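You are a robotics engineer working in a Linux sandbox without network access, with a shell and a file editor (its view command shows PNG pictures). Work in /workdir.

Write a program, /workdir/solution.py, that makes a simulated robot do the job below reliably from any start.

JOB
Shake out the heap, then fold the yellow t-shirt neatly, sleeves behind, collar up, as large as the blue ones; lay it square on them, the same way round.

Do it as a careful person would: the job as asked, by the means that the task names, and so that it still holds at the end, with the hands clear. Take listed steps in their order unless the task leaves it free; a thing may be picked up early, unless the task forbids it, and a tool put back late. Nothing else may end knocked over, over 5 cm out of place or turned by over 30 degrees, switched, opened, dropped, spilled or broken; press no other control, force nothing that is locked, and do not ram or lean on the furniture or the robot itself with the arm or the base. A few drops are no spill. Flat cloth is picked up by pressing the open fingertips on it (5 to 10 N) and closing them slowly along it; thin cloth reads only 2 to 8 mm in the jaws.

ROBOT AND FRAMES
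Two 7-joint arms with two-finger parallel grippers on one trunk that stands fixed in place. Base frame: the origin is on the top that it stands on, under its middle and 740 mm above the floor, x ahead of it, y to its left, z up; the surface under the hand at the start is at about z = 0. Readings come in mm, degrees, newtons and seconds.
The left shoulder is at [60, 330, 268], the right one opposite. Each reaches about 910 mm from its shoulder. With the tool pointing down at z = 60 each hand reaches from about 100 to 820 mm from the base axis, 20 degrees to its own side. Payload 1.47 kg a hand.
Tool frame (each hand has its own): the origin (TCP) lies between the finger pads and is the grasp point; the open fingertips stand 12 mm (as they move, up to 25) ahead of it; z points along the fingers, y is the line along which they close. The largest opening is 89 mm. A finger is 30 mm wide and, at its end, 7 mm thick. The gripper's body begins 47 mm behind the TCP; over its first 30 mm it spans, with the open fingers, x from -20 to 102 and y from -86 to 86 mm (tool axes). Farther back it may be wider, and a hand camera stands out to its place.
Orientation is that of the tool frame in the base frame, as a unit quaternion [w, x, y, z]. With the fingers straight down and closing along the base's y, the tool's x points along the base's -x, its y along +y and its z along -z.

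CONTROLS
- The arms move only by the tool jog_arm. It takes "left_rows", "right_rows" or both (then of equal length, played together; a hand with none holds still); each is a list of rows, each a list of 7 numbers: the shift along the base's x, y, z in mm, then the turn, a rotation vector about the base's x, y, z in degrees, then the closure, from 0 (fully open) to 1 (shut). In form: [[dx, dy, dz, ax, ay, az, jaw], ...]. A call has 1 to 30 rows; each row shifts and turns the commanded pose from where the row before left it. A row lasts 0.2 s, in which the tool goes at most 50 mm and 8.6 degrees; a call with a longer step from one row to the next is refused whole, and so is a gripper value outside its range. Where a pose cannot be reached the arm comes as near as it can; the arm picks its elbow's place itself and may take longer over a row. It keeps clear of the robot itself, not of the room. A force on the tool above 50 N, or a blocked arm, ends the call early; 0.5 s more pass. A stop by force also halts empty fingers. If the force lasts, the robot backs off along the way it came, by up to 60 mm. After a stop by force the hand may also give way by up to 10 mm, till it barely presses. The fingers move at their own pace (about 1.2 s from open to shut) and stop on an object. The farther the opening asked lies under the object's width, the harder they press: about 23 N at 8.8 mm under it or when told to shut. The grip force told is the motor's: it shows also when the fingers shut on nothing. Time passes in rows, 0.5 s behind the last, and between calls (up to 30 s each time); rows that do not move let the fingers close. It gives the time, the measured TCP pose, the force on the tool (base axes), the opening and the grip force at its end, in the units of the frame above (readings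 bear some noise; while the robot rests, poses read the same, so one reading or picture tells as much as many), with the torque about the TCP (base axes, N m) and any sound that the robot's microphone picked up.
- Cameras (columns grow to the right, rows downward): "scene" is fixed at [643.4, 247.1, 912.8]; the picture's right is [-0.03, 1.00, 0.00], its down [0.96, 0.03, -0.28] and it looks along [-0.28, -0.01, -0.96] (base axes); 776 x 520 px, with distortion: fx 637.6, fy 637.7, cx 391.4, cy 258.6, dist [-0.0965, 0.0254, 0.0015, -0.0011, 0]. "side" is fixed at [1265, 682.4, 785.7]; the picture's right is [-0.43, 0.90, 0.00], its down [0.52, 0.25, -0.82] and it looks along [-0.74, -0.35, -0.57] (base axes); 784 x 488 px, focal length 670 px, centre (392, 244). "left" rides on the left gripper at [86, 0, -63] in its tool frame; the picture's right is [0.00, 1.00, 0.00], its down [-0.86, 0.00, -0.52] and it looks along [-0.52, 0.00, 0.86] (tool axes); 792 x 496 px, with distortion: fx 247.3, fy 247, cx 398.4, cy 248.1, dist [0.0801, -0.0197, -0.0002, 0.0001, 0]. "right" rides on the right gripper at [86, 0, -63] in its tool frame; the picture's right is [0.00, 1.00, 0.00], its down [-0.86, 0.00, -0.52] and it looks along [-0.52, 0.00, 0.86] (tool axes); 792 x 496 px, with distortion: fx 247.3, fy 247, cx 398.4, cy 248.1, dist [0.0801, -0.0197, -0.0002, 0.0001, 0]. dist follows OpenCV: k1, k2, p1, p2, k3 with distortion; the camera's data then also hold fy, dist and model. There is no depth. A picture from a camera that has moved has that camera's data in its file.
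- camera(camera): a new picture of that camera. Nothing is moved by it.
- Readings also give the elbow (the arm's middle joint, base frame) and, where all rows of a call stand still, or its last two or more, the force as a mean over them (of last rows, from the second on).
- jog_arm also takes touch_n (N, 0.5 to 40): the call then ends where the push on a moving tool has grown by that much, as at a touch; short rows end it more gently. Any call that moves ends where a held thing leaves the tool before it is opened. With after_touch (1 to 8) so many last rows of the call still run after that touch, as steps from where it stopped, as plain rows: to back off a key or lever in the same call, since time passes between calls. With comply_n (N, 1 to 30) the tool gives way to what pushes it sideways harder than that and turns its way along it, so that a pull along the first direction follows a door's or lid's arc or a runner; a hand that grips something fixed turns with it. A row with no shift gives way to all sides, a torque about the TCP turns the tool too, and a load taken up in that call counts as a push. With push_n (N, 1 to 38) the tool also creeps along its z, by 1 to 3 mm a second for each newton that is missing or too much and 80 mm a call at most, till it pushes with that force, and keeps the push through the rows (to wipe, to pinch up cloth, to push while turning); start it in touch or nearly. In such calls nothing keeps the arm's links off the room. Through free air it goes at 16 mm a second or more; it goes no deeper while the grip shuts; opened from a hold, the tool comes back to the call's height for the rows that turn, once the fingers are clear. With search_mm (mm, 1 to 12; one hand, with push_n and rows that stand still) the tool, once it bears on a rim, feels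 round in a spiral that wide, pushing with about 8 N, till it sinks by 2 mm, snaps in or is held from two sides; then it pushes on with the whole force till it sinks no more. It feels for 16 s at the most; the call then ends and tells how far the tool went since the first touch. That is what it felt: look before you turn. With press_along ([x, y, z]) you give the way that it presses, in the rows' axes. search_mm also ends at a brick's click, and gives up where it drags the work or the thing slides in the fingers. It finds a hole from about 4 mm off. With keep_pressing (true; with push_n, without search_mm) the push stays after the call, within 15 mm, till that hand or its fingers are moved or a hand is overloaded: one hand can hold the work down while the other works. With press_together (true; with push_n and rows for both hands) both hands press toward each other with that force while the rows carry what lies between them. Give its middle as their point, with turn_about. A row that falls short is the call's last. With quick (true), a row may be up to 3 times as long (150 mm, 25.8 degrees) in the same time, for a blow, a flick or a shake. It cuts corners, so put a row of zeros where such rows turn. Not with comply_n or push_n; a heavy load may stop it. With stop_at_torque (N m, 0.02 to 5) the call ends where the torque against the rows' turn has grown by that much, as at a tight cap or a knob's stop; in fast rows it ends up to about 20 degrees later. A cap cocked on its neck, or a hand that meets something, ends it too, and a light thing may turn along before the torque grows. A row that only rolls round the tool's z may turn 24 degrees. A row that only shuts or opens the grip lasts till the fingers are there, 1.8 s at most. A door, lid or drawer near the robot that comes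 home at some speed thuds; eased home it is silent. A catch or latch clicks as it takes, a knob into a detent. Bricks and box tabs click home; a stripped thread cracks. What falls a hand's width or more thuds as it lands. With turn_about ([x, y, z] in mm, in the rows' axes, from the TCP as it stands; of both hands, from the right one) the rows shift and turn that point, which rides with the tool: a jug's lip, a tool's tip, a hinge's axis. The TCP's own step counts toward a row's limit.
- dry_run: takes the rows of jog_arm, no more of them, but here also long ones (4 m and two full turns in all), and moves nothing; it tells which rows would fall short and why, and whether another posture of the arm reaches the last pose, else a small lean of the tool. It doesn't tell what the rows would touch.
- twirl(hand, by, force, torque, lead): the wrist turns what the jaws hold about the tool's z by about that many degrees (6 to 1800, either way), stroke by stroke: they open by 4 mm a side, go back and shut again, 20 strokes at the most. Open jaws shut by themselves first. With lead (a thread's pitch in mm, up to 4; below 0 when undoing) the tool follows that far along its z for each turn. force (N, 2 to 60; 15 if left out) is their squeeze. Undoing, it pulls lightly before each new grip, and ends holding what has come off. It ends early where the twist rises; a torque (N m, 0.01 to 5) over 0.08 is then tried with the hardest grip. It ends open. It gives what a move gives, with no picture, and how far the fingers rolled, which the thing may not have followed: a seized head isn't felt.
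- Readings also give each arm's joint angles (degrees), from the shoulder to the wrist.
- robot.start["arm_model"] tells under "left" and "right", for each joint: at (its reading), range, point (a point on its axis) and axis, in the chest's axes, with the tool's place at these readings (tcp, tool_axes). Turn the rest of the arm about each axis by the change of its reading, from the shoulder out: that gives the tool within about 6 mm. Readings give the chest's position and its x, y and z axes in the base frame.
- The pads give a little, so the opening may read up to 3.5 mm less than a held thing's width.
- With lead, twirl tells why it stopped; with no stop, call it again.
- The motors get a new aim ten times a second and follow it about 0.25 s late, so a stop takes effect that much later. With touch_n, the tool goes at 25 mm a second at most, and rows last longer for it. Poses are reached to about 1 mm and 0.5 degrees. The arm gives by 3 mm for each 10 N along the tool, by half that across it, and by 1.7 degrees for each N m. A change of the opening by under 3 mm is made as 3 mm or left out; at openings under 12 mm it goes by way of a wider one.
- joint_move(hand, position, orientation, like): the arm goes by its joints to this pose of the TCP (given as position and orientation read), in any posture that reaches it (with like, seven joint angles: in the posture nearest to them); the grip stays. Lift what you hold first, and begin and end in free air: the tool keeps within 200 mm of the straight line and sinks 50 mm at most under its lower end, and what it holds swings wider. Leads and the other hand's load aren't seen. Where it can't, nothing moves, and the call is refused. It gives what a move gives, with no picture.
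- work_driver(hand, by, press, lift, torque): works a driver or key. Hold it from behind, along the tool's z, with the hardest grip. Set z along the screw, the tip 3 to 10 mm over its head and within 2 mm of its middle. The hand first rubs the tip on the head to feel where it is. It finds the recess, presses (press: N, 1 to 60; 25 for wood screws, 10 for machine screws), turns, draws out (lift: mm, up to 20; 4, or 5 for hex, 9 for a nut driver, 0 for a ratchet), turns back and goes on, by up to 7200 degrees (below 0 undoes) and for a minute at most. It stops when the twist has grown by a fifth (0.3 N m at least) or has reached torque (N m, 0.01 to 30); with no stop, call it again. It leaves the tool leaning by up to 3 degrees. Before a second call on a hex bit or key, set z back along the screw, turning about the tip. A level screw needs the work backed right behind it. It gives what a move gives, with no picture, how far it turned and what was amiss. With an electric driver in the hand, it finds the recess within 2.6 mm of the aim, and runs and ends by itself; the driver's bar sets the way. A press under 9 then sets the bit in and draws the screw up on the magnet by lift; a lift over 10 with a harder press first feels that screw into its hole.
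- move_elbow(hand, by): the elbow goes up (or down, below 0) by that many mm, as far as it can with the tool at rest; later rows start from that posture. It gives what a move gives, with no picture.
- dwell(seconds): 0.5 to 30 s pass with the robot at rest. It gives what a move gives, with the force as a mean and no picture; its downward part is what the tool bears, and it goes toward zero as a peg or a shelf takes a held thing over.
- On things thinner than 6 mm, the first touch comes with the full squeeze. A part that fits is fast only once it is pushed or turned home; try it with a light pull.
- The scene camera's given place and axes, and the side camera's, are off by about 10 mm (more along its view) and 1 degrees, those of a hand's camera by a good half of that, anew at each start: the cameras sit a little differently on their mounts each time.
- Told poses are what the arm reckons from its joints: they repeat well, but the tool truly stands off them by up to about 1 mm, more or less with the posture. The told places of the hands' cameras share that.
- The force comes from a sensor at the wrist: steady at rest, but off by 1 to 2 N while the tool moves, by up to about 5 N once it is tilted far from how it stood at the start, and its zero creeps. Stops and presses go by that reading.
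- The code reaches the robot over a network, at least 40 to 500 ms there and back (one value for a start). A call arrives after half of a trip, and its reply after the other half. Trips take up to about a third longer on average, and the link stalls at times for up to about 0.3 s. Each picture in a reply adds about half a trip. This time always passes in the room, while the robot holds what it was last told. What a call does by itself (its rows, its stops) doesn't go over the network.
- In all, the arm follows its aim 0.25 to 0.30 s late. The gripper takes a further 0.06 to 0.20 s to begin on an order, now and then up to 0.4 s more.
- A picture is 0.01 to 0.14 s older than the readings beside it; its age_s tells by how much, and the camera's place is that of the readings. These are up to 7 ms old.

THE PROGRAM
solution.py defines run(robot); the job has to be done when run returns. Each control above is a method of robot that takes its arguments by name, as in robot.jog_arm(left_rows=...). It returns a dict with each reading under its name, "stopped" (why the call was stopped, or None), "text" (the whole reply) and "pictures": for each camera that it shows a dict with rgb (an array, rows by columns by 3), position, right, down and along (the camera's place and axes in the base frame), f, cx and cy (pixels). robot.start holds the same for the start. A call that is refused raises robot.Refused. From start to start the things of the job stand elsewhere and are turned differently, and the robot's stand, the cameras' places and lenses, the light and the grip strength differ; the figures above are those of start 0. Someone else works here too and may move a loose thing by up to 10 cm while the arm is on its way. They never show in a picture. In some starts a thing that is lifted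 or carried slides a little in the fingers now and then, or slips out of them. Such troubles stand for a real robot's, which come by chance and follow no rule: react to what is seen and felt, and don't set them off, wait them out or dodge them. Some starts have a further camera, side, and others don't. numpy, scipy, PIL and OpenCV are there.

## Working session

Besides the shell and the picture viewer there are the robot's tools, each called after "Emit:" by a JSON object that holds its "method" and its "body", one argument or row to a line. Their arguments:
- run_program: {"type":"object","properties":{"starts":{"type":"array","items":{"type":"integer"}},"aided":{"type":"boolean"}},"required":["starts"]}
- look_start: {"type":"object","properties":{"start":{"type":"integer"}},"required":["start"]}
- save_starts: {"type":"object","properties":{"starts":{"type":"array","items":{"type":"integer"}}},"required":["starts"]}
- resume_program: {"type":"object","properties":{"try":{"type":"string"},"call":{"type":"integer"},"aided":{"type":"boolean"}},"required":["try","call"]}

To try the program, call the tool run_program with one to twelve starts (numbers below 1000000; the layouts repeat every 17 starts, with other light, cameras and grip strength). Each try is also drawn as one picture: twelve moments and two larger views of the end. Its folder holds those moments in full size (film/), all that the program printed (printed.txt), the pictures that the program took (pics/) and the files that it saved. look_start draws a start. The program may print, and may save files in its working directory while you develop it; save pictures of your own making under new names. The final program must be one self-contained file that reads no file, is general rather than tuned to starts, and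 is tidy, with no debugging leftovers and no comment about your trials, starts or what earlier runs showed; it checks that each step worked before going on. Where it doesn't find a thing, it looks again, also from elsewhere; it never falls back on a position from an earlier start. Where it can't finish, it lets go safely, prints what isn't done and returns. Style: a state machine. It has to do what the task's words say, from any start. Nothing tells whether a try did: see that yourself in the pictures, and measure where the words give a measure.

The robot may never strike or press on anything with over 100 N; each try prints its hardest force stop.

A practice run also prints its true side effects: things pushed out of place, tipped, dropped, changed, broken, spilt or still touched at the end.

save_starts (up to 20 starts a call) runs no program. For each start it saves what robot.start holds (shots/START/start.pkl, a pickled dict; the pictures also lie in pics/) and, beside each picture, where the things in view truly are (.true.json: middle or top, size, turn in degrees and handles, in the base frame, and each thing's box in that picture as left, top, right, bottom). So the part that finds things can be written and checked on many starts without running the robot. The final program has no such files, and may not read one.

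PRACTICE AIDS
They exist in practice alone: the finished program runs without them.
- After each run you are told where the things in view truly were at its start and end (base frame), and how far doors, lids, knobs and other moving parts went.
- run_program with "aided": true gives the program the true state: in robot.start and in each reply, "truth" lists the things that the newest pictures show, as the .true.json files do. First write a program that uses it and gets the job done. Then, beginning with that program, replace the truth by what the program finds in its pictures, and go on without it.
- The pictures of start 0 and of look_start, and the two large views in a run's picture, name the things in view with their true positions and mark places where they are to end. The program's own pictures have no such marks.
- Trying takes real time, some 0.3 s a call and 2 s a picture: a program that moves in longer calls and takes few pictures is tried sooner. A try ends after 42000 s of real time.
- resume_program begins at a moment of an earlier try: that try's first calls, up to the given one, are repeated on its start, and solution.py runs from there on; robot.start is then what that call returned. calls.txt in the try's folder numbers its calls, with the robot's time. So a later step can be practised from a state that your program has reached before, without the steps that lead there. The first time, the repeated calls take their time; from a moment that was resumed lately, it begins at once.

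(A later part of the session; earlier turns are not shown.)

```bash
cd /workdir; cat src/f_plans.py
```

```text
# ---------------------------------------------------------------- planning the folds

FLAP_ROLL = 4.0         # a fold comes out this much beyond the line that the cloth is mirrored about
CREASE_ROLL = 15.0      # the length of cloth that the last fold takes up
STROKE = 28.0           # how far the fingers stroke on after letting go
# The arc of a fold: the shares of the way, of the height and of the hand's turn, and how far the fingers lean back.
FOLD_ARC = ((0.1, 0.48, 0.05, 0), (0.25, 0.9, 0.22, 5), (0.5, 1, 0.6, 14), (0.75, 0.87, 0.9, 20), (0.9, 0.43, 1, 24))


def leaning_key(place, yaw, back, base, loose, roam=(0, 0, 0, 0)):
    """A key with the fingers leaning along back. Far from the arm's foot the reach decides the lean instead."""
    forced = easy_lean(place - base)
    return Key(place, yaw, np.add(loose, (forced, forced, 0)), back * max(1 - forced / 30, 0), roam)


def closing_keys(place, yaw, ahead, base, swing=15):
    """Set the cloth down with the fingers leaning back, stroke on ahead and leave."""
    down = leaning_key(place, yaw, -24 * ahead, base, (26, 26, swing))
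    beyond = place + STROKE * ahead
    return [down, Key(beyond + 2 * UP, yaw, lean=down.lean), leaning_key(beyond + HOVER * UP, yaw, -12 * ahead, base, (35, 35, swing + 10))]


def fold_keys(grip, yaw, base, target, highest, pull):
    """Carry an edge over to the target, turning it as its mirror image turns and pulling it along the crease.
    The arc is as low as lets the cloth peel off the table without dragging."""
    way = target - grip.held
    height, crease = min(0.8 * max(norm(way[:2]) / 2, 28), highest), bearing(way) + 90
    twist, ahead = wrap(2 * (crease - bearing(grip.outward) - 90)), heading(2 * crease - bearing(grip.outward))
    arc = [leaning_key(grip.held + share * way + rise * height * UP + min(5 * share, 1) * pull, yaw + turned * twist,
                       -lean * ahead, base, (12 + lean + 0.12 * rise * height, 28, 15 + abs(twist) / 6))
           for share, rise, turned, lean in FOLD_ARC]
    return arc + closing_keys(target + pull / 2, yaw + twist, ahead, base, 15 + abs(twist) / 9)


def side_profile(outline, frame, side):
    """Places up the shirt, and how far out its edge lies at each."""
    ups = np.arange(14, 432, 8.0)
    return ups, np.array([outline.extent(frame.at((0, up)), side * frame.side) for up in ups])


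def hem_line(outline, frame, outs):
    """How far up the frame the hem lies, at these distances from the middle."""
    return 100 - np.median([outline.extent(frame.at((out, 100)), -frame.up) for out in outs])


class Folder:
    """Plans the folds from the shirt's outline."""

    def __init__(self, handler, size):
        self.handler, self.size = handler, size

    def plan(self, targets):
        """The course that takes one grip or two to their targets, or None."""
        for _, grips in self.handler.hands_for(list(targets)):
            course = self.handler.plan(grips, lambda hand, yaw: fold_keys(
                grips[hand], yaw, self.handler.bases[hand], *targets[grips[hand]]))
            if course:
                return course
        return None

    def side(self, outline, frame, side, line, second):
        """Courses that fold a side in along a line: by its hem and its sleeve, at once if both hands can reach,
        or else by where it still sticks out most."""
        ups, outs = side_profile(outline, frame, side)
        hem = hem_line(outline, frame, side * (line - np.array([15, 30]))) + 16
        sleeve, worst = (outs - 500 * (np.abs(ups - SLEEVE_TIP[1] - 5) > 55)).argmax(), (outs - ups / 20).argmax()
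        edges = [(outline.extent(frame.at((0, hem)), side * frame.side), hem, 9, 11),
                 (outs[sleeve] - 3, ups[sleeve], 11, 11 + 12 * second)]
        edges = ([edge for edge in edges if edge[0] > line + 28]
                 or [(outs[worst], ups[worst] + 6, np.clip((outs[worst] - line) / 2.2, 8, 11), 13)])
        targets = {}
        for out, up, depth, height in edges:
            grip = Grip(frame.at((side * out, up)) + 3 * UP, side * frame.side, depth)
            held = side * frame.local(grip.held)[0]
            targets[grip] = frame.at((side * min(2 * (line - FLAP_ROLL) - held, held - 10), up)) + height * UP, 100, 0 * UP
        both = self.plan(targets)
        courses = [both] if both or len(targets) == 1 else [self.plan({grip: targets[grip]}) for grip in targets]
        if not all(courses):
            raise NoWay("the arms cannot fold the side in where the shirt lies")
        return courses

    def half(self, outline, frame):
        """The course that brings the shoulders over onto the hem, and where the folded shirt will lie."""
        (ups, right), (_, left) = (side_profile(outline, frame, side) for side in (1, -1))
        slope, offset = np.polyfit(ups[2:-3], (right - left)[2:-3] / 2, 1)
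        frame = Frame(frame.at((offset, 0)), frame.angle - np.degrees(slope))
        hem = hem_line(outline, frame, (-80, -40, 0, 40, 80))
        top = 200 + np.mean([outline.extent(frame.at((side * NECK_SIDE[0], 200)), frame.up) for side in (1, -1)])
        crease = min(top - self.size[1], (hem + top) / 2) - CREASE_ROLL / 2
        targets = {}
        for side in (1, -1):
            outward = heading(frame.angle - 45 * side)
            grip = Grip(outline.tip(frame.at((side * self.size[0] / 2, top - 25)), outward) + 6 * UP, outward, 13)
            out, up = frame.local(grip.held)
            targets[grip] = frame.at((out, 2 * crease - up)) + 22 * UP, 68, 10 * side * frame.side
        course = self.plan(targets)
        if course is None:
            raise NoWay("the arms cannot fold the shirt in half where it lies")
        return course, Box(frame.at((0, crease - self.size[1] / 2 + 10)), frame.angle + 180, self.size)

    def cost(self, frames):
        """Roughly how hard the three folds are for shirts that lie flat in these frames."""
        def paths(held, targets):
            return [frames.at([a, np.add(a, b) / 2, b]) + [[0, 0, 5], [0, 0, 60], [0, 0, 15]] for a, b in zip(held, targets)]

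        def both(a, b):
            return np.minimum(self.handler.pair_cost(a, b), self.handler.pair_cost(b, a))

        cost = both(*paths([(85, 425), (-85, 425)], [(85, 20), (-85, 20)]))
        for side in (1, -1):
            pair = paths([(side * 150, 16), (side * 235, 345)], [(side * 30, 16), (side * -55, 345)])
            singly = sum(np.minimum(*(reach.path_cost(path) for reach in self.handler.reach.values())) for path in pair)
            cost = cost + np.minimum(both(*pair), singly + HANDLING)
        return cost


# ---------------------------------------------------------------- planning the way of the folded shirt to the pile

PACKET_HEIGHT = 20.0


def line_angle(left, right):
    """How far the line from the right hand to the left one is turned from that of the shoulders."""
    return wrap(bearing(left - right) - 90)


def gateway(feet, start, goal):
    """Where a way leads between the pole and one of the arms' feet, and its direction there; None if it does not."""
    for foot in feet.values():
        across = unit(np.cross(UP, foot))
        before, after = across @ start, across @ goal
        if before * after < 0 and -10 < (start + (goal - start) * before / (before - after)) @ unit(foot) < norm(foot) + 150:
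            return foot / 2, across * np.sign(after)
    return None


Move = collections.namedtuple("Move", "cost course goal lifted")     # the cost is that of all that remains


class Carrier:
    """Both hands lift the folded shirt by the corners at its collar and lay it on the pile, crease first.
    Where they cannot reach over the pile they lay it short of it, and then draw it on by the crease."""
    SHORTS = (0, 40, 80, 120, 170, 220, 280)

    def __init__(self, handler, size):
        self.handler, self.room, self.size = handler, handler.room, size
        self.gate_short = 0     # how short of the pile the last way through a gate ended

    def misfit(self, packet):
        """How far the worst edge of the folded shirt lies from the pile's."""
        corners = self.room.pile.local(packet.corners())
        return max(np.abs(corners.max(0) - self.size / 2).max(), np.abs(corners.min(0) + self.size / 2).max())

    def cost(self, packets):
        """Roughly how hard it is to lift folded shirts that lie so, with the hands the right way round for the pile."""
        pile, costs = self.room.pile, []
        for side in (1, -1):
            left, right = (packets.at([(out, 100), (out, -50), (out, -95)]) + np.outer([10, 190, 280], UP)
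                           for out in (85 * side, -85 * side))
            crossed = np.maximum(abs(line_angle(side * pile.side, 0 * UP)) - 80, 0) / 15
            costs.append(self.handler.pair_cost(left, right) + crossed ** 2)
        return np.minimum(*costs) + norm(packets.origin - pile.origin) / 400

    def edge_grip(self, edge, outward, depth):
        return Grip(edge + (self.room.ground(edge - 20 * outward) + 8) * UP, outward, depth)

    def corner_grips(self, outline, packet, end):
        """Grips across the two corners at the collar's end (1) or the crease's (-1)."""
        ways = {side: unit(side * packet.side + end * packet.up) for side in (1, -1)}
        return [self.edge_grip(outline.tip(packet.at(packet.size / 2 * (side, end)), way), way, 15) for side, way in ways.items()]

    def plan(self, outline, packet):
        """The next move toward the pile."""
        pile, moves = self.room.pile, self.draws(outline, packet)
        for short in self.SHORTS:
            later = (HANDLING + short / 10) * (short > 0)
            if any(move.cost < later + 6 or move.lifted and move.course.strain < 5 for move in moves) or (short and self.misfit(packet) < min(short, 35) - 10):
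                break
            goal = Box(pile.at((0, short)), pile.angle, packet.size)
            gate = gateway(self.handler.bases, packet.origin, goal.at((0, -120)))
            for course in self.lifts(outline, packet, goal, gate) if not gate or short >= self.gate_short else ():
                moves.append(Move(course.cost / 2 + later, course, goal, True))
                self.gate_short = min(short, 80) if gate else self.gate_short
        if not moves:
            raise NoWay("the arms cannot bring the folded shirt to the pile from there")
        return min(moves, key=lambda move: move.cost)

    def lifts(self, outline, packet, goal, gate):
        """The course, if there is one, that lifts the folded shirt to the goal."""
        handler = self.handler
        for _, grips in handler.hands_for(self.corner_grips(outline, packet, 1)):
            course = handler.plan(grips, *(functools.partial(self.lift_keys, grips, packet, goal, gate, lead)
                                           for lead in ((1, -1) if gate else (0,))))
            if course:
                return [course]
        return []

    def lift_keys(self, grips, packet, goal, gate, lead, hand, yaw):
        """Lift till the shirt hangs, set its crease down just beyond the goal's far edge and draw it down into place.
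        It passes a gate edge on, with the left hand (1) or the right one (-1) in the lead."""
        grip, base, ground = grips[hand], self.handler.bases[hand], self.room.ground
        local, line = packet.local(grip.held), line_angle(grips["left"].held, grips["right"].held)
        hang, turn = packet.size[1] / 2 + local[1], wrap(line + goal.angle - packet.angle) - line
        low, far, near = ground(packet.origin), ground(goal.at((0, -80))), ground(goal.at(local))
        top = hang + max(low, far) + 25

        def key(frame, turned, back, z, roam=(0, 0, 0, 0)):
            place = frame.at(local + [4 * np.sign(local[0]), -back]) + z * UP
            return leaning_key(place, yaw + turned, 0 * UP, base, (15 + 0.2 * z, 28 + 0.14 * z, 15 + 0.06 * z), roam)

        keys = [key(packet, 0, 0.2 * hang, 0.35 * hang + low), key(packet, 0, 0.7 * hang, 0.9 * hang + low, (20, 20, 0, 6)),
                key(packet, 0, 0.9 * hang, top, (50, 50, 0, 15))]
        for step in (-130, 0) if gate else ():
            turned = line_angle(lead * gate[1], 0 * UP) - line
            keys.append(key(Frame(gate[0] + step * gate[1], packet.angle + turned), turned, local[1], top + 30, (90, 90, 40, 35)))
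        keys += [key(goal, turn, hang + 20, top, (20, 20, 8, 6)), key(goal, turn, hang + 15, 0.92 * hang + far),
                 key(goal, turn, 0.55 * hang, 0.55 * hang + max(far, near)), key(goal, turn, 0.15 * hang, 0.18 * hang + near + 12)]
        return keys + closing_keys(goal.at(local) + (near + 16) * UP, yaw + turn, heading(bearing(grip.outward) + turn), base)

    def draws(self, outline, packet):
        """Moves that draw the shirt onto the pile by its crease. By its middle it follows like a trailer."""
        pile, moves = self.room.pile, []
        goal = Box(pile.origin, pile.angle, packet.size)
        middle = self.edge_grip(packet.origin - packet.up * outline.extent(packet.origin, -packet.up), -packet.up, 13)
        for grips in ([middle], self.corner_grips(outline, packet, -1)):
            held = np.array([grip.held for grip in grips])
            aside, ahead = packet.local(held).T - packet.local(goal.at(packet.local(held))).T
            if (ahead < 6).any() or (np.abs(aside) > 0.5 * ahead + 4).any() or ahead.max() > 330:
                continue
            askew = np.radians(wrap(packet.angle - goal.angle)) * np.exp(-ahead[0] / 170) if len(grips) == 1 else 0
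            for _, taken in self.handler.hands_for(grips):
                course = self.handler.plan(taken, functools.partial(self.draw_keys, taken, packet, goal))
                if course:
                    cost = course.cost / 4 + min((askew * packet.size[1] / 6) ** 2, HANDLING) + len(grips) - 4
                    moves.append(Move(cost, course, goal, False))
                    break
        return moves

    def draw_keys(self, grips, packet, goal, hand, yaw):
        grip, base = grips[hand], self.handler.bases[hand]
        shares = np.linspace(0, 1, 3 + int(norm(goal.origin - packet.origin) / 80))[1:]
        stages = packet.toward(goal, shares)
        places, turns = stages.at([packet.local(grip.held)])[:, 0], stages.angle - packet.angle
        places[:, 2] = np.maximum(self.room.ground(places), self.room.ground(places - 50 * stages.up)) + 16
        return ([leaning_key(place, yaw + turn, 28 * packet.up, base, (18, 26, 12)) for place, turn in zip(places[:-1], turns)]
                + closing_keys(places[-1], yaw + turns[-1], heading(bearing(grip.outward) + turns[-1]), base))


# ---------------------------------------------------------------- planning where and how the shirt is laid out

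SLACK, DIAGONAL = 20.0, 40.0    # the hands are so much wider apart than the cloth lies; they hold its corners at this slant


class Hold:
    """A way to hold the shirt up: how near it brings it to lying flat, how far apart the hands are at most,
    how far and how wide the cloth hangs, where on the laid cloth it is likely to be taken next,
    and how far it is drawn along in laying it down."""

    def __init__(self, worth, span, hang, width, next_grips, trail=None):
        self.worth, self.span, self.hang, self.width, self.next_grips = worth, span, hang, width, next_grips
        self.trail = trail or hang + 70


# By the parts in the hands: hem corners (H), sleeve tips (S), shoulders (A).
HOLDS = {"HH": Hold(1.0, 315, 450, 340, [(150, 15), (-150, 15)]),
         "AA": Hold(0.62, 300, 410, 400, [(150, 400), (-150, 400)]),
         "SS": Hold(0.55, 460, 380, 400, [(120, 370), (-120, 370)]),
         "AS": Hold(0.55, 380, 400, 400, [(140, 390), (-140, 390)]),
         "HS": Hold(0.5, 460, 380, 440, [(170, 60), (100, 340)]),
         "AH": Hold(0.42, 450, 380, 440, [(170, 60), (100, 340)])}
ONE_HAND = Hold(0.25, 0, 520, 220, [(0, 40), (0, 480)])
# Only the hem is laid out, wherever there is room, for the hands to swap its corners.
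SWAP = Hold(0.93, 315, 450, 340, HOLDS["HH"].next_grips, trail=210)


class Laying:
    """A way to lay out the hanging cloth by drawing it along: the spot, the side of it (1, -1) at which
    the left hand ends, and the share of the cloth's length that it is lifted by. May stand for many spots."""
    SHARES = np.array([1, 0.7, 0.35, 0.08, 0])

    def __init__(self, room, hold, spot, side, lift):
        self.room, self.hold, self.spot, self.side, self.lift = room, hold, spot, side, lift

    def end(self, hand):
        return self.side if hand == "left" else -self.side

    def footprint(self):
        """Points on which the cloth should come to lie."""
        hold = self.hold
        return self.spot.at(ring(0 * UP, 0.6)[:, :2] * (hold.width + 100 * (hold.span > 0), hold.trail) + (0, hold.trail / 2 - 30))

    def path(self, hand, span):
        """A hand's places from the top down."""
        outs = self.end(hand) * (span + SLACK * (self.SHARES > 0)) / 2 * (span > 0)
        places = self.spot.at(np.c_[outs, 15 + np.minimum(self.SHARES * (self.hold.hang + 70), self.hold.trail)])
        heights = np.maximum(self.SHARES * self.lift * self.hold.hang, self.room.ground(places)) + 8 + 4 * (self.SHARES > 0)
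        return places + heights[..., None] * UP

    def keys(self, bases, grips, span, hand, yaw):
        """Rise in three keys, move apart, come down the path, stroke on and leave.
        The jaws turn square to the hanging cloth, and then to the slant at which a corner is laid down."""
        grip, base, path = grips[hand], bases[hand], self.path(hand, span)
        middle, top = np.mean([grip.held for grip in grips.values()], 0), self.path(hand, 0)[0]
        if len(grips) == 2:
            line = line_angle(grips["left"].held, grips["right"].held)
            turn, slant = line_angle(self.side * self.spot.side, 0 * UP) - line, DIAGONAL * self.end(hand)
            square = turn + wrap(2 * (line - yaw - 90)) / 2
        else:
            turn, slant = wrap(bearing(path[-1] - base) - bearing(grip.held - base)), 0
            square = turn + wrap(2 * (self.spot.angle - yaw - 90 - turn)) / 2
        out = unit(grip.held - middle) * np.clip(norm(grip.held - middle) - 4, 0, span / 2)
        gate, swing = gateway(bases, middle, top), 0 if self.hold in (HOLDS["HH"], SWAP) else 35
        centres = middle + np.outer([0.1, 0.55, 1], top - middle)
        if gate:
            centres[:2] = middle, gate[0]
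        keys = [Key(at_height(centre + spin(np.radians(share * turn) * UP) @ out, height * top[2]), yaw + share * square,
                    (85 * height, 40 * height + 35, 45 + swing), roam=roam)
                for centre, share, height, roam in zip(centres, (0.1, 0.55, 1), (0.3, 0.8, 1),
                                                       ((30, 30, 30, 10), (110, 110, 60, 35), (25, 25, 10, 15)))]
        keys.append(Key(path[0], yaw + square))
        keys += [Key(place, yaw + square + (1 - share) * slant, (roll, pitch + easy_lean(path[-1] - base) / 2, 20 + 35 * share + swing))
                 for place, share, roll, pitch in zip(path[1:], self.SHARES[1:], (75, 55, 35), (60, 55, 40))]
        return keys + closing_keys(path[-1], yaw + square + slant, heading(self.spot.angle + 180 + slant), base, 15 + swing)


TRUNK = pattern({1: 115, -1: 115})      # the part of the shirt that stays where it is when the sides are folded in


class Spots:
    """Places all over the table for laying the shirt out. The grips end near a spot's origin, the cloth trails up."""

    def __init__(self, handler, folder, carrier):
        self.handler, self.folder, self.carrier, room, size = handler, folder, carrier, handler.room, carrier.size
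        u, v, angle = np.meshgrid(np.arange(room.end - TABLE_LENGTH, room.end, 30.0),
                                  np.arange(room.wall - TABLE_DEPTH, room.wall, 30.0), np.arange(0, 360, 12.0))
        frames = Frame(u.reshape(-1, 1) * room.axes[0] + v.reshape(-1, 1) * room.axes[1], angle.ravel())
        usable = handler.free(frames.at([(0, 20), (0, 150), (0, 260)]), 0, 500).min(1) > 30
        self.frames = frames = frames[usable]
        outline = pattern()[::3]
        beyond = np.maximum(np.abs(outline[:, 0]) - 135, 0)
        gaps = handler.free(frames.at(outline), 0.7 * beyond, beyond)
        cramped = (np.maximum(25 - gaps, 0) / 14) ** 2 + (np.maximum(25 - handler.free(frames.at(outline)), 0) / 50) ** 2
        roomy = (cramped.max(1) < 40) & (handler.free(frames.at(TRUNK[::3])).min(1) > 0)
        frames = frames[roomy]
        folded = Box(frames.at((0, size[1] / 2 - 10)), frames.angle + 180, size)
        costs = np.full(u.size, 80.0)
        costs[np.flatnonzero(usable)[roomy]] = np.minimum(cramped.max(1)[roomy] + folder.cost(frames) + carrier.cost(folded), 80)
        nearby = ndi.uniform_filter(costs.reshape(u.shape), 3, mode=["nearest", "nearest", "wrap"])
        self.folding = (0.6 * costs + 0.4 * nearby.ravel())[usable]   # how hard the rest of the job is from each spot
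        self.holding = {hold: self.holding_after(hold) for hold in (*HOLDS.values(), ONE_HAND)}
        self.home, self.again = self.frames[self.folding.argmin()], {}
        self.weigh(0)
        proven = np.zeros(len(self.folding))
        for _ in range(12):
            spot = self.home
            if proven[self.nearness(spot).argmax()] > 0.5:
                break
            with contextlib.suppress(NoWay):
                self.rehearse(spot)
                proven += self.nearness(spot)

    def holding_after(self, hold):
        """How hard it is to take the cloth next, after this hold: with the left hand at the first grip, and at the second."""
        places = self.frames.at(hold.next_grips) + 8 * UP
        shaky = (np.maximum(45 - self.handler.footing(places), 0) ** 2).sum(1) / (40 if hold is HOLDS["HH"] else 200)
        return np.minimum([self.handler.pair_cost(places[:, [k]], places[:, [1 - k]]) + shaky for k in (0, 1)], 60)

    def nearness(self, frame, reach=60.0):
        apart = norm(self.frames.origin - frame.origin) ** 2 + (4 * wrap(self.frames.angle - frame.angle)) ** 2
        return np.exp(-apart / reach ** 2)

    def rehearse(self, frame):
        """Plan the folds and the way to the pile in full for a shirt that lies flat in this frame.
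        The spots round it count as easier or harder from then on."""
        folds, courses, line = {}, [], self.carrier.size[0] / 2
        try:
            if self.handler.free(frame.at(TRUNK)).min() < -12:
                raise NoWay("the shirt does not lie on the bare table")
            for side in (1, -1):
                courses += self.folder.side(drawn(frame.at(pattern(folds))), frame, side, line, bool(folds))
                folds[side] = line
            course, packet = self.folder.half(drawn(frame.at(pattern(folds))), frame)
            courses.append(course)
            while self.carrier.misfit(packet) > 10:
                if len(courses) > 8:
                    raise NoWay("the way to the pile is too long from there")
                move = self.carrier.plan(drawn(packet.corners()), packet)
                courses, packet = courses + [move.course], move.goal
        except NoWay:
            self.weigh(25 * self.nearness(frame, 80))
            raise
        self.weigh((sum(max(course.strain - 3, 0) + 4 for course in courses) - 26) * self.nearness(frame))

    def weigh(self, extra):
        """Add to the cost of folding at each spot. Then reckon the best spot anew, and the cost of going on from each
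        by another laying. The side at which the left hand must end for the back to come up stays the same
        from one laying to the next, unless the hem is laid so that the hands can swap corners."""
        hem, hands = HOLDS["HH"], dict.fromkeys(HANDS)
        self.folding = self.folding + extra
        last = {side: self.layings(hands, hem, {side: self.folding})[0] for side in (1, -1)}
        least, best = min(last.values(), key=lambda option: option[0])
        self.folding, self.home, left = self.folding - least, best.spot, {side: last[side][0] - least for side in last}

        def again():
            return {face: HANDLING + np.minimum(self.holding[hem][0] + left[face], self.holding[hem][1] + left[-face]) for face in (1, -1)}

        worse = -best.side
        swapping = {side: again()[side * worse] for side in (1, -1)}
        left[worse] = min(left[worse], *(self.layings(hands, hold, swapping)[0][0] for hold in (hem, SWAP)))
        self.again = again()

    def liking(self, hold, sureness, keeping_side):
        """How much is left to do after a laying from this hold, at each spot, by the side at which the left hand ends."""
        holding = self.holding[HOLDS["HH"] if hold is SWAP else hold]
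        if hold not in (HOLDS["HH"], SWAP):
            astray = norm(self.frames.at((0, 240)) - self.home.at((0, 240)))
            return dict.fromkeys((1, -1), 0.7 * holding.min(0) + 0.1 * holding.max(0) + astray / 50)
        flat = 0 if hold is SWAP else 0.7 if sureness == 1 else 0.25
        after = {1: flat * np.minimum(self.folding, self.again[1]) + (1 - flat) * self.again[1], -1: self.again[-1]}
        return {side: sureness * ((after[side * keeping_side] if keeping_side else (after[1] + after[-1]) / 2) - HANDLING)
                + (1 - sureness) * holding.min(0) for side in (1, -1)}

    def layings(self, grips, hold, liking):
        """A few different layings, the best first, with their costs.
        Liking gives more cost for each spot, by the side of it at which the left hand ends."""
        handler, frames, hands = self.handler, self.frames, list(grips)
        footprint = np.stack(np.meshgrid(np.linspace(-0.5, 0.5, 4) * hold.width, np.linspace(0, max(hold.trail - 50, 330), 5)), -1)
        gaps = handler.free(frames.at(footprint.reshape(-1, 2)), 18, 500 if hold is SWAP else 25)
        cramped = (np.maximum(30 - gaps, 0) ** 2).mean(1) / 60
        starts = frames.at([(-hold.span / 2, hold.trail + 15), (hold.span / 2, hold.trail + 15)])
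        cramped += (np.maximum(60 - handler.room.from_walls(starts), 0) ** 2).sum(1) / 300
        direct = all(grip and not gateway(handler.bases, grip.held, self.home.at((0, 240))) for grip in grips.values())
        options = []
        for side in list(liking)[:len(hands)]:
            base = cramped + liking[side]
            near = np.argsort(base)[:2500]
            for lift, low in ((1, 0), (0.87, 3.5), (0.74, 14)):
                paths = {hand: Laying(handler.room, hold, frames[near], side, lift).path(hand, hold.span)[:, [0, 1, 2, 4]] for hand in hands}
                for hand, path in paths.items() if direct else ():
                    rise = grips[hand].held + np.array([[0.1, 0.1, 0.3], [0.55, 0.55, 0.8]]) * (path[:, :1] - grips[hand].held)
                    paths[hand] = np.concatenate([rise, path], 1)
                hard = handler.pair_cost(paths["left"], paths["right"]) if len(hands) == 2 else handler.reach[hands[0]].path_cost(paths[hands[0]])
                cost = base[near] + low + hard + 60 * (hard > 36)
                options += [(cost[i], Laying(handler.room, hold, frames[near[i]], side, lift)) for i in np.argsort(cost)[:80]]
        chosen, tried = [], []
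        for cost, laying in sorted(options, key=lambda option: option[0]):
            path = laying.path(hands[0], hold.span)
            if len(chosen) < 5 and all(norm(path - earlier).max() > 70 for earlier in tried):
                tried.append(path)
                chosen.append((cost, laying))
        return chosen
```

```bash
cd /workdir; cat src/h_holds.py; cat dev/hooks.py dev/b1.py dev/aid.py dev/mock.py dev/mk.sh dev/build.py dev/lib.py
```

```text
# ---------------------------------------------------------------- choosing how to take up the crumpled shirt

ANYWHERE = 0.1          # the worth of a hold at any part that is no corner
HEAP_DEPTH = 17.0       # how far inside the edge of crumpled cloth the middle of the jaws is set


def landmarks(outline):
    """For each point of the rim, how likely a hem corner, a sleeve tip and a shoulder lies just inside it.
    A small network that was taught on simulated crumpled shirts passes what each point sees along the rim."""
    weights = iter(np.sinh(np.frombuffer(base64.b85decode("".join(WEIGHTS.split())), np.int8) / 24) / 20)

    def take(rows, columns=40):
        return np.fromiter(weights, float, rows * columns).reshape(rows, columns)

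    def layer(values, columns=40):
        return values @ take(values.shape[1], columns) + take(1, columns)

    state = np.maximum(layer(outline.features()), 0)
    for stride in (1, 3, 9, 20, 2, 6):
        taps = [np.roll(state, -stride * step, 0) for step in range(-2, 3)] + [state.mean(0)]
        state = state + np.maximum(layer(sum(tap * gain for tap, gain in zip(taps, take(6)))), 0)
    return dict(zip("HSA", 1 / (1 + np.exp(-layer(state, 3).T))))


class Choice:
    """Grips to take the shirt up by, the hold that they are hoped to give, and how sure that is.
    The span between the hands is that of the hold, unless the cloth between the grips lies straight.
    With the face of the shirt known, the first grip is at its side 1."""

    def __init__(self, hold, grips, sureness, worth, straight=False, face=0):
        self.hold, self.grips, self.sureness, self.worth, self.straight, self.face = hold, grips, sureness, worth, straight, face
        self.span = norm(grips[0].held - grips[1].held) if straight else hold.span

    def keeping_side(self, grips):
        """At which side the left hand must end for the back to come up; 0 if that is not known."""
        return self.face if grips.get("left") is self.grips[0] else -self.face


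class Shaker:
    """Plans the handlings that bring the shirt from a heap to lying flat with its back up."""

    def __init__(self, handler):
        self.handler, self.room = handler, handler.room
        self.used = []          # the holds so far, and the area that the shirt covered before each
        self.missed = []        # where the jaws have found no cloth since then
        self.hem = None         # the frame and the face of the shirt, if it was last laid down by its hem for sure

    def freshness(self, hold, spread):
        """A hold counts for less each time that it has lately failed to spread the shirt."""
        areas = [area for _, area in self.used[1:]] + [spread.area]
        alike = (HOLDS["HH"], SWAP) if hold is SWAP else (hold,)
        vain = sum(last in alike and after < 1.1 * before for (last, before), after in list(zip(self.used, areas))[-4:])
        return 1 if spread.flat else (0.75 if spread.open or self.hem else 0.55) ** vain

    def usable(self, middles):
        usable = self.handler.footing(middles) > 22
        for place in self.missed:
            usable &= norm((middles - place)[..., :2]) > 20
        return usable & (np.minimum(*(reach.cost(middles) for reach in self.handler.reach.values())) < 25)

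    def choices(self, outline, spread):
        hem = (spread.frame, spread.face) if spread.open else self.hem
        found = self.hem_choices(outline, *hem) if hem else []
        hem_found, middles, peaks = bool(found), outline.rim + HEAP_DEPTH * outline.inward, []
        usable = self.usable(middles) & (outline.inside(middles + HEAP_DEPTH * outline.inward) > 3)
        for part, chances in landmarks(outline).items():
            chances = (chances + norm(outline.rim - outline.centre) / 1e4) * usable * self.handler.rng.uniform(0.9, 1, len(chances))
            for _ in range(3):
                best = chances.argmax()
                if chances[best]:
                    edge = outline.rim[best] + (self.room.ground(middles[best]) + 6) * UP
                    peaks.append((part, min(chances[best], 0.99), Grip(edge, -outline.inward[best], HEAP_DEPTH, 30)))
                chances = chances * (norm(middles - middles[best]) > 70)
        found += [Choice(ONE_HAND, [grip], chance, ANYWHERE + (ONE_HAND.worth - ANYWHERE) * chance) for _, chance, grip in peaks]
        for (part, a, first), (partner, b, second) in itertools.combinations(peaks, 2):
            hold = HOLDS["".join(sorted(part + partner))]
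            if 170 < norm(first.middle - second.middle) < hold.span + 60 and not (hem_found and hold is HOLDS["HH"]):
                found.append(Choice(hold, [first, second], a * b, hold.worth * a * b + 1.8 * ANYWHERE * (a + b - 2 * a * b)))
        return found

    def hem_choices(self, outline, frame, face):
        """The choices of the hem corners, if they show where the frame has them."""
        ways = {side: heading(frame.angle + 180 + DIAGONAL * side) for side in (1, -1)}
        tips = [outline.tip(frame.at((side * HEM[0], 0)), way) for side, way in ways.items()]
        grips = [Grip(tip + (self.room.ground(tip) + 3) * UP, way, 12) for tip, way in zip(tips, ways.values())]
        corners = frame.local(np.array(tips))
        if np.abs(np.abs(corners) - HEM).max() > 75 or not self.usable(np.array([grip.middle for grip in grips])).all():
            return []
        straight = norm(tips[0] - tips[1]) > 2 * HEM[0] - 18
        return [Choice(hold, grips, 1, 1.2 * hold.worth, straight, face) for hold in (HOLDS["HH"], SWAP)[:1 + abs(face)]]

    def note(self, choice, laying, grips, area):
        """Keep in mind how the shirt, which covered so much, has been taken up and is laid down."""
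        self.used.append((choice.hold, area))
        self.hem = (laying.spot, choice.keeping_side(grips) * laying.side) if choice.sureness == 1 else None

    def plan(self, outline, spread, spots):
        """The choice, laying and course that promise to get the shirt flat soonest."""
        handler, plans = self.handler, []
        ways = [(0.4 * cost - 3 * HANDLING * choice.worth * self.freshness(choice.hold, spread), choice, grips)
                for choice in self.choices(outline, spread) for cost, grips in handler.hands_for(choice.grips)]
        ways.sort(key=lambda way: way[0])
        for first in range(0, min(len(ways), 24), 6):
            for cost, choice, grips in ways[first:first + 6]:
                liking = spots.liking(choice.hold, choice.sureness, choice.keeping_side(grips))
                plans += [(cost + 0.4 * lay + rank, choice, grips, laying)
                          for rank, (lay, laying) in enumerate(spots.layings(grips, choice.hold, liking))]
            plans.sort(key=lambda plan: plan[0])
            best = None
            for cost, choice, grips, laying in plans[:12]:
                if best and cost > best[0]:
                    break
                course = handler.plan(grips, functools.partial(laying.keys, handler.bases, grips, choice.span))
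                if course and (not best or cost + max(course.strain - 3, 0) < best[0]):
                    best = cost + max(course.strain - 3, 0), choice, laying, course
            if best:
                return best[1:]
            del plans[:12]
        raise NoWay("the arms cannot take the shirt up")
"""the program with logging and chart pictures"""
import sys; sys.path.insert(0,'/workdir/dev')
import lib,traceback
from lib import *
from aid import Logged,chart_picture
QUIET=False; import os; lib.MOST_HANDLINGS=int(os.environ.get("MOST",40))
R1=lambda v:np.round(np.asarray(v,float)).astype(int).tolist()
def timed(cls,name,show):
    f=getattr(cls,name)
    def g(s,*a,**k):
        t=time.process_time()
        try: r=f(s,*a,**k)
        except Trouble as e: print('  %s FAILED %s %.0fs'%(name.upper(),e,time.process_time()-t),flush=True); raise
        text=show(s,r,*a,**k)
        if text: print('  %s %s %.0fs'%(name.upper(),text,time.process_time()-t),flush=True)
        return r
    setattr(cls,name,g)
def brief(c): return 'strain %.1f cost %.0f '%(c.strain,c.cost)+' '.join('%s%s>%s lean %d'%(h[0],R1(c.poses(1)[h][0]),R1(c.poses(c.count-3)[h][0]),np.degrees(np.arccos(-c.poses(1)[h][1][2,2]))) for h in c.hands)
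timed(Spots,'rehearse',lambda s,r,f:'%s %d folding %.1f'%(R1(f.origin[:2]),f.angle%360,s.folding[s.nearness(f).argmax()]))
timed(Eyes,'aim',lambda s,r,h,*a:'%s %s'%(h,r[:2]))
timed(Handler,'pinch',lambda s,r,c:' '.join('%s w%.1f z%.0f'%(h[0],s.body.width(h),s.body.pose(h)[0][2]) for h in c.hands))
timed(Handler,'stretch',lambda s,r,c,k:'span %.0f'%norm(s.body.pose('left')[0]-s.body.pose('right')[0]))
go_on=Course.go_on
def spy_go_on(c,key,postures):
    at=int(np.argmin(np.abs(c.stages-key))); dq={h[0]:R1(np.degrees(postures[h]-c.postures[h][at])) for h in c.hands}; before=c.strain; r=go_on(c,key,postures)
    if c.strain>5 or max(np.abs(d).max() for d in dq.values())>14:
        print('  GO_ON key %d strain %.1f (planned %.1f) dq'%(key,c.strain,before),dq,{h[0]:R1(np.degrees(postures[h])) for h in c.hands},flush=True)
        if c.strain>10: pickle.dump(c,open('course%d.pkl'%(time.time()%1e5),'wb'))
    return r
Course.go_on=spy_go_on
class Watch(Job):
    def __init__(s,robot):
        super().__init__(robot); s.k=0; s.robot=robot; s.t0=time.time(); print('room',bearing(s.room.axes[0]).round(),round(s.room.end),round(s.room.wall))
    def report(s,trouble):
        print('  TROUBLE',repr(trouble),flush=True)
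        if isinstance(trouble,(ValueError,IndexError)): traceback.print_exc(file=sys.stdout)
    def save(s,tag,lines=(),marks=(),half=330,height=4,centre=None):
        c=Chart(s.outline.centre if centre is None else centre,half,s.views,s.room,height,step=half/220); im=chart_picture(c,s.outline,marks); n=len(im)-1
        px=lambda p:(n-c.index(p)[...,::-1]).round().astype('i4')
        for l in lines:
            if len(l)==4: cv2.polylines(im,[px(l)],True,(255,255,0),1)
            else:
                for p in px(l): cv2.circle(im,tuple(map(int,p)),1,(255,255,0),-1)
        s.k+=1; cv2.putText(im,f'{s.k} {tag}',(4,16),0,.55,(255,255,255),2); cv2.imwrite(f'c{s.k:02d}.jpg',im)
        pickle.dump((tag,s.outline.grid.origin,s.outline.grid.step,np.packbits(s.outline.mask),s.outline.mask.shape,getattr(s.robot,'yellow',None),getattr(s.robot,'n',0)),open('seen.pkl','ab'))
    def cross(s):
        t=getattr(s.robot,'yellow',None)
        if not t or 'own_corners' not in t: return 0
        H1,H2,S1,S2=np.array(t['own_corners']); return np.cross(H1-H2,np.array(t['neck'])-H2)[2]/1000
    def truth(s):
        t=getattr(s.robot,'yellow',None)
        return 'TRUE open %s top %s cross %.0f'%(t.get('lies_open'),t.get('top_z'),s.cross()) if t else ''
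    def find_pile(s):
        r=super().find_pile(); p=s.room.pile; print('  PILE',p.origin,round(p.angle,1),p.size,getattr(s.robot,'blue','')); return r
    def plan_ahead(s):
        p=s.spread
        if s.folds is None: print('  SEE %d area %.0f open %d flat %d face %d'%(s.k+1,s.outline.area,p.open,p.flat,p.face),np.array(getattr(p,'flaws',[])),p.frame and (R1(p.frame.origin[:2]),round(p.frame.angle%360)),s.truth(),'clock %.0f'%(time.time()-s.t0),flush=True)
        super().plan_ahead()
    def shake_out(s):
        plan=s.shaker.plan
        def spy(*a):
            t=time.process_time(); r=choice,laying,c=plan(*a); name=([k for k,v in HOLDS.items() if v is choice.hold]+['swap' if choice.hold is SWAP else 'one'])[0]
            print('  HOLD',name,'sure %.2f'%choice.sureness,'straight'*bool(choice.straight),'spot',R1(laying.spot.origin[:2]),round(laying.spot.angle),'side',laying.side,'keep',choice.keeping_side(c.grips),'lift',laying.lift,brief(c),'%.0fs'%(time.process_time()-t),flush=True)
            s.save(name+' face%d'%s.spread.face,[s.spread.frame.at(pattern())] if s.spread.frame else [],[(h[0],g.middle) for h,g in c.grips.items()]); return r
        s.shaker.plan=spy
        try: return super().shake_out()
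        finally: s.shaker.plan=plan
    def take(s,course,height,keys,*a):
        if height!=4: print('  TAKE',course.count,'keys',brief(course),flush=True)
        super().take(course,height,keys,*a)
    def next_fold(s):
        before=dict(s.folds); r=super().next_fold(); print('  FOLDS',{k:round(v) for k,v in (s.folds or before).items()},r.name,R1(s.frame.origin[:2]),'%.1f'%(s.frame.angle%360),s.truth())
        for side in before: print('    profile',side,*side_profile(s.outline,s.frame,side)[1][::3].astype(int))
        s.save(r.name,[s.frame.at(pattern(before))],height=6); return r
    def check_packet(s):
        r=super().check_packet(); p=s.room.pile; b=s.packet
        print('  PACKET at',p.local(b.origin),'turn %.1f'%wrap(b.angle-p.angle),'size',b.size,'want',s.size,'misfit %.0f'%s.carrier.misfit(b),{k:round(float(v),2) for k,v in packet_flaws(s.outline,s.views,b,s.size,s.room.ground(b.origin)+PACKET_HEIGHT).items()},'own',b.origin[:2],round(b.angle%360,1),'pile',p.origin[:2],round(p.angle,1),'clock %.0f'%(time.time()-s.t0),flush=True)
        t=getattr(s.robot,'yellow',None)
        if t: print('    TRUE',{k:t.get(k) for k in('centre','size','yaw','top_z','neck','corners')},getattr(s.robot,'blue',''))
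        s.save(r.name,[b.corners(),p.corners()],half=220,height=PACKET_HEIGHT); return r
def run(robot):
    try: Watch(robot if QUIET else Logged(robot)).run()
    except Exception: traceback.print_exc(file=sys.stdout)
"""first real batch: lenient, with extra pictures"""
import sys; sys.path.insert(0,'/workdir/dev')
import lib,hooks,traceback
from lib import *
from aid import Logged
CAP=8000
class B1(hooks.Watch):
    def __init__(s,robot):
        super().__init__(robot); s.t0=time.time(); s.cam='side' if 'side' in robot.start['pictures'] else 'scene'
        try: print('DRY',robot.r.dry_run(left_rows=[[0,0,20,0,0,0,0],[1500,0,0,0,0,0,0]]))
        except Exception as e: print('DRY',repr(e))
        h=s.handler; let_go=h.let_go; stretch=h.stretch
        def lg(courses):
            s.body.look(s.cam); let_go(courses)
        def st(courses,key):
            stretch(courses,key); s.body.look(s.cam)
        h.let_go=lg; h.stretch=st
    def take(s,grips,courses,height=None):
        if time.time()-s.t0>CAP+(1500 if height else 0): raise Unfinished('time cap')
        super().take(grips,courses,height)
        if height: s.body.look(list(courses)[0])
    def inspect(s):
        S=lib.Spread
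        def spread(o,v,slack):
            p=S(o,v,1+.12*len(s.holds))
            if p.flat and len(s.holds)>=3: p.face=1
            return p
        lib.Spread=spread
        try: return super().inspect()
        finally: lib.Spread=S
    def next_fold(s):
        before=dict(s.folds); r=super().next_fold()
        if r is State.SHAKE_OUT:
            print('  LENIENT')
            todo=[x for x in(1,-1) if x not in before]
            s.folds={x:s.folds.get(x,s.size[0]/2) for x in(1,-1)}
            if not todo: return State.FOLD_HALF
            s.folds=before; s.side=todo[0]; s.folds[s.side]=s.size[0]/2; s.edges=np.array(((HEM[0],HEM_GRIP),(SLEEVE_TIP[0]-14,SLEEVE_GRIP))); return State.FOLD_SIDE
        return r
    def check_packet(s):
        r=super().check_packet()
        if r is State.SHAKE_OUT and s.drags<4:
            print('  LENIENT'); return State.DONE if s.carrier.misfit(s.packet)<ON_PILE else State.CARRY
        return r
def run(robot):
    try: B1(Logged(robot)).run()
    except Exception: traceback.print_exc(file=sys.stdout)
"""logging wrapper round the robot"""
import sys; sys.path.insert(0,'/workdir/dev')
from lib import *
class Logged:
    def __init__(s,robot):
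        s.r=robot; s.start=robot.start; s.Refused=robot.Refused; s.t0=s.tl=time.time(); s.n=0; s.f=open('log.pkl','wb'); s.yellow=None; s.blue=''; s.t=0; s.note(robot.start)
        print('clock',time.strftime('%H:%M:%S'))
    def note(s,r):
        for t in r.get('truth') or []:
            if 'yellow' in t['name']: s.yellow=t
        blue=[t for t in r.get('truth') or [] if 'blue' in t['name']]
        if blue: t=max(blue,key=lambda t:t['centre'][2]); s.blue='BLUE %s %s'%(t['centre'],t['yaw']+90)
    def __getattr__(s,name):
        def f(**k):
            t=time.time(); think=t-s.tl
            try: r=getattr(s.r,name)(**k)
            except s.Refused as e: print('REFUSED',name,e,flush=True); s.tl=time.time(); raise
            s.n+=1; s.note(r); s.tl=time.time()
            pickle.dump((name,k,{a:b for a,b in r.items() if a!='pictures'}),s.f); s.f.flush()
            dt=(r.get('time') or s.t)-s.t; s.t+=dt; rows=k.get('left_rows') or k.get('right_rows') or []
            print(s.n,name,k.get('camera') or k.get('hand') or len(rows),'push'*('push_n' in k),'| think %.1f real %.0f/%.0f t %.1f(+%.1f)'%(think,s.tl-t,s.tl-s.t0,s.t,dt),r['stopped'] or '',
              *([f"{h[0]}{np.round(r[h+'_position']).astype(int).tolist()} w{r[h+'_width']:.1f} f{norm(np.array(r[h+'_force'])):.0f}" for h in HANDS] if 'left_position' in r else []),
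              *(['dq %.0f'%np.abs(np.array(k['like'])-r[k['hand']+'_joint angles']).max()] if name=='joint_move' else []),flush=True)
            return r
        return f
def true_pile(truth):
    if not any('blue' in t['name'] for t in truth): return Pile([-300,200,0],heading(45),(330,330),41)
    t=max([t for t in truth if 'blue' in t['name']],key=lambda t:t['centre'][2])
    return Pile(t['centre'],heading(t['yaw']+90),t['size'][:2],41)
def chart_picture(chart,outline=None,marks=()):
    im=np.ascontiguousarray(chart.merged(lambda rgb:rgb,0)[...,::-1]); im=np.clip(im*(110/max(np.median(im[chart.source>=0]),1)),0,255).astype('u1')
    if outline is not None: im[tuple(np.round(chart.index(outline.rim)).astype(int).T[::-1])]=(0,0,255)
    im=np.ascontiguousarray(im.transpose(1,0,2)[::-1,::-1]); n=len(im)-1
    for name,p in marks:
        i=chart.index(p); c=(int(n-i[1]),int(n-i[0])); cv2.circle(im,c,3,(255,0,0),-1); cv2.putText(im,name,(c[0]+4,c[1]-4),0,.45,(255,255,255),1)
    return im
"""stand-in robot with the local cloth and drawn pictures"""
import sys; sys.path.insert(0,'/workdir/dev')
import acts,draw,gen,cloth,os
from lib import *
from mock0 import Kin,Refused
from spots import true_pile
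def band():
    out=[]
    for front in(0,1):
        im=np.ones((500,560),'u1')
        for s in(1,-1): cv2.polylines(im,[(np.array(cloth.neckline(front))*[s,1]+[280,10]).round().astype('i4')],False,0,1)
        out.append(1-.25*(cv2.distanceTransform(im,cv2.DIST_L2,5)<14))
    return np.concatenate(out).astype('f4')
BAND=band()
class Mock(Kin):
    def __init__(s,i,seed=0,state='heap',slip=0.):
        super().__init__(i); s.rng=r=np.random.default_rng(seed+i); s.pile=s.room.pile=true_pile(i); s.slip=slip
        s.c=gen.Cloth(16.5,int(r.integers(20)),ell=float(os.environ.get('ELL',0)) or r.uniform(11,15),mu=r.uniform(.4,.6),mug=.45,th=2.6,soft=.1); acts.heap(s.c,r)
        y=[t for t in s.truth if 'yellow' in t['name']]; at=np.array(y[0]['centre'])*[1,1,0]
        s.c.set(s.c.x[:,:3]-np.r_[s.c.x[:,:2].mean(0),0]+at); s.c.boxes([(s.pile.origin,np.array([s.pile.side,s.pile.up,UP]),[*(s.pile.size/2-12),29],12)])
        s.err={k:(r.normal(size=3)*(6 if k=='scene' else 3.3),spin(r.normal(size=3)*np.radians(.6 if k=='scene' else .33))) for k in('scene',*HANDS)}
        s.held={}; s.lag={}; s.awake=False; s.sq={h:0. for h in HANDS}
    def tip(s,h): return [a[0] for a in s.arms[h].pose(s.q[h][None])]
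    def reply(s,stopped=None):
        r=super().reply(stopped); r['truth']=[]
        for h in HANDS:
            p,R=s.tip(h); r[h+'_position']=(p-TIP*R[:,2]).tolist(); r[h+'_width']=max(s.w[h],3.5*(h in s.c.pins))
        return r
    def step(s,T):
        s.t+=T
        if not s.c.pins and s.c.speed<3 and not s.awake: return
        s.awake=False
        for _ in range(max(int(round(T/.05)),1)):
            for h in s.c.pins:
                p,R=s.tip(h); a=s.lag[h]; a[0]+=(p-a[0])*.38; a[1]+=(a[0]-a[1])*.38; a[2]=spin(.25*turn_between(a[2],R))@a[2]
                s.sq[h]+=(np.clip(1-s.w[h]/s.held[h],0,1)-s.sq[h])*.4
            s.c.advance(.05,{h:(s.lag[h][1],s.lag[h][2],s.sq[h]) for h in s.c.pins})
    def jog_arm(s,left_rows=None,right_rows=None,quick=False,push_n=None,touch_n=None,**k):
        rows={h:np.array(r) for h,r in(('left',left_rows),('right',right_rows)) if r is not None}; n=len(next(iter(rows.values())))
        assert n<=30 and not(quick and push_n); cmd={h:s.tip(h) for h in rows}; stop=None
        def go(h):
            q,m=s.arms[h].follow(s.q[h][None],*cmd[h],4); s.q[h]=q[0]
            if m[0]>10: print('   MOCK miss',h,m)
        if push_n:
            for h in rows:
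                p,R=cmd[h]; g=41.*(s.pile.outside(p)<0); z=s.c.layers(p)[0]; p[2]=g+max((z[0]-g)*.45 if len(z) else 0,3); go(h)
                s.c.grab(h,p.copy(),R,s.w[h]); s.held[h]=s.w[h]; s.lag[h]=[p.copy(),p.copy(),R]; s.sq[h]=0.
        for j in range(n):
            parts=4 if touch_n else 1
            for _ in range(parts):
                for h,r in rows.items():
                    assert norm(r[j,:3])<=50*(1+2*quick) and norm(r[j,3:6])<=8.6*(1+2*quick) and 0<=r[j,6]<=1,r[j]
                    p,R=cmd[h]; R2=spin(np.radians(r[j,3:6])/parts)@R; cmd[h]=[p+r[j,:3]/parts+TIP*(R2-R)[:,2],R2]; go(h); w=89*(1-r[j,6])
                    if h in s.c.pins and (w>s.w[h]+1 and w>20 or cmd[h][0][2]>60 and s.rng.random()<s.slip):
                        s.c.drop(h); s.awake=True
                        if w<5: stop='the held thing left the tool'
                    s.w[h]=w
                s.check('jog'); s.step(.1 if touch_n else .2)
                if touch_n and len(s.c.pins)==2:
                    u=unit(cmd['left'][0]-cmd['right'][0])
                    if acts.tension(s.c,'right')@u-acts.tension(s.c,'left')@u>1.1: stop='touch'
                if stop: break
            if stop: break
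        s.step(.5); return s.reply(stop)
    def joint_move(s,hand,position,orientation,like):
        assert not s.c.pins; r=super().joint_move(hand,position,orientation,like); s.c.settle(1.); s.c.speed=0; return r
    def camera(s,camera):
        p=dict(s.start['pictures'][camera]); p.pop('dist',None); p.pop('fy',None)
        if camera in HANDS:
            P,R=s.tip(camera); ax=CAMERA_AXES@R.T; p.update(position=P+R@CAMERA_PLACE,right=ax[0],down=ax[1],along=ax[2])
        v=View(p); eye=v.position+s.err[camera][0]; H,W=p['rgb'].shape[:2]; u,w=np.meshgrid(np.arange(W),np.arange(H))
        ray=(np.stack([(u-p['cx'])/p['f'],(w-p['cy'])/p['f'],1+0*u],-1)@v.axes@s.err[camera][1]).astype('f4'); ok=ray[...,2]<-.02
        hit=lambda z:eye+ray*((z-eye[2])/np.minimum(ray[...,2:],-.02)); g=hit(0.)
        im=np.where((ok&(s.room.on_table(g)>0))[...,None],[130,120,100],[110,110,110]).astype('f4'); zp=np.full((H,W),-1.)
        for z in(2,14,26,38):
            q=hit(z); m=ok&(s.pile.outside(q)<0); zp[m]=z; im[m]=np.array([70,95,135])*(.8 if z<38 else 1)
        loc=s.pile.local(q)-[0,s.pile.size[1]/2-4]; im[m&(np.abs(norm(loc)-58)<7)]*=.8
        x=s.c.x[:,:3]; pr=eye[:2]+(x[:,:2]-eye[:2])*eye[2]/np.maximum(eye[2]-x[:,2:],20); o=pr.min(0)-10; size=min(int((pr.max(0)-o).max()/2)+10,700)
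        z,a,b,_=draw.geometry(s.c,s.c.x,o,2.,size,eye,0.); n=np.abs(b[...,2])/(norm(b[...,:3])+1e-6)
        lum=(.55+.45*n)*cv2.remap(BAND,np.stack([a[...,0]+280,a[...,1]+10+500*(a[...,3]>1.5)],-1).astype('f4'),None,cv2.INTER_LINEAR)
        m=((g[...,:2]-o)/2).astype('f4'); zc=cv2.remap(z,m,None,cv2.INTER_NEAREST,borderValue=-1); lum=cv2.remap(lum.astype('f4'),m,None,cv2.INTER_LINEAR); m=ok&(zc>0)&(zc>zp-3)
        im[m]=lum[m][:,None]*[150,122,32]; p['rgb']=np.clip(im+s.rng.normal(size=im.shape),0,255).astype('u1'); s.t+=.2
        return dict(stopped=None,text='',pictures={camera:p},truth=[])
if __name__=='__main__':
    import hooks
    for a in sys.argv[1:]:
        i,seed=(list(map(int,a.split(':')))+[0])[:2]; d=f'/tmp/mock/{i}'; os.system(f'rm -rf {d}; mkdir -p {d}'); os.chdir(d); print('=== MOCK',a); t=time.time()
        m=Mock(i,seed,slip=float(os.environ.get('SLIP',0))); hooks.QUIET=True; hooks.run(m); loc=m.pile.local(m.c.x[:,:3].astype(float))
        print('=== END',a,'extent',loc.min(0),loc.max(0),'sim %.0f s, real %.0f s'%(m.t,time.time()-t),flush=True)
#!/bin/bash
# quiet mock runs: logs in /tmp/mock_START.txt
export OPENBLAS_NUM_THREADS=1
for a in "$@"; do python /workdir/dev/mock.py $a > /tmp/mock_$a.txt 2>&1; done
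"""python dev/build.py NET [hooks file] -> solution.py"""
import sys,glob,pickle,base64,textwrap,numpy as np
sys.path.insert(0,'/workdir/dev')
def weights(name):
    import net; P=list(pickle.load(open(f'/workdir/data/{name}.net','rb')).P); P[-1]=P[-1][:,:3]
    q=np.clip(np.round(np.arcsinh(np.concatenate([p.ravel() for p in P])*20)*24),-127,127).astype('i1'); s=base64.b85encode(q.tobytes(),pad=True).decode()
    open('/workdir/src/z_weights.py','w').write('\n\n# The weights of the network in landmarks(), a byte each.\nWEIGHTS = """\n'+'\n'.join(s[i:i+120] for i in range(0,len(s),120))+'\n"""\n')
if __name__=='__main__':
    if sys.argv[1]!='-': weights(sys.argv[1])
    s=''.join(open(f).read() for f in sorted(glob.glob('/workdir/src/[a-z]_*.py')))
    for f in sys.argv[2:]: s+='\n\n'+open(f).read()
    open('/workdir/solution.py','w').write(s); print(len(s.splitlines()),'lines')
import glob,pickle,json,sys,time
exec(compile(''.join(open(f).read() for f in sorted(glob.glob('/workdir/src/[a-z]_*.py'))),'/tmp/all_src.py','exec'))
open('/tmp/all_src.py','w').write(''.join(open(f).read() for f in sorted(glob.glob('/workdir/src/[a-z]_*.py'))))
np.set_printoptions(precision=1,suppress=True,linewidth=160)
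ROOMS={**{i:(45,1032,430) for i in(0,1,8,11)},**{i:(-45,530,545) for i in(3,4,5,12,13,16)},**{i:(-45,622,545) for i in(2,6,7,10)},9:(-45,718,555),14:(135,290,425),15:(45,430,418)}
def start(i): return pickle.load(open(f'/workdir/shots/{i}/start.pkl','rb'))
def arms_of(s): return {h:Arm(s['arm_model'][h],np.array(s['chest position']),h=='left') for h in HANDS}
def loadview(f):
    p=json.load(open(f.replace('.png','.json'))); p['rgb']=cv2.imread(f)[...,::-1].copy(); return View(p)
def recs(f):
    with open(f,'rb') as fh:
        while True:
            try: yield pickle.load(fh)
            except EOFError: return
```

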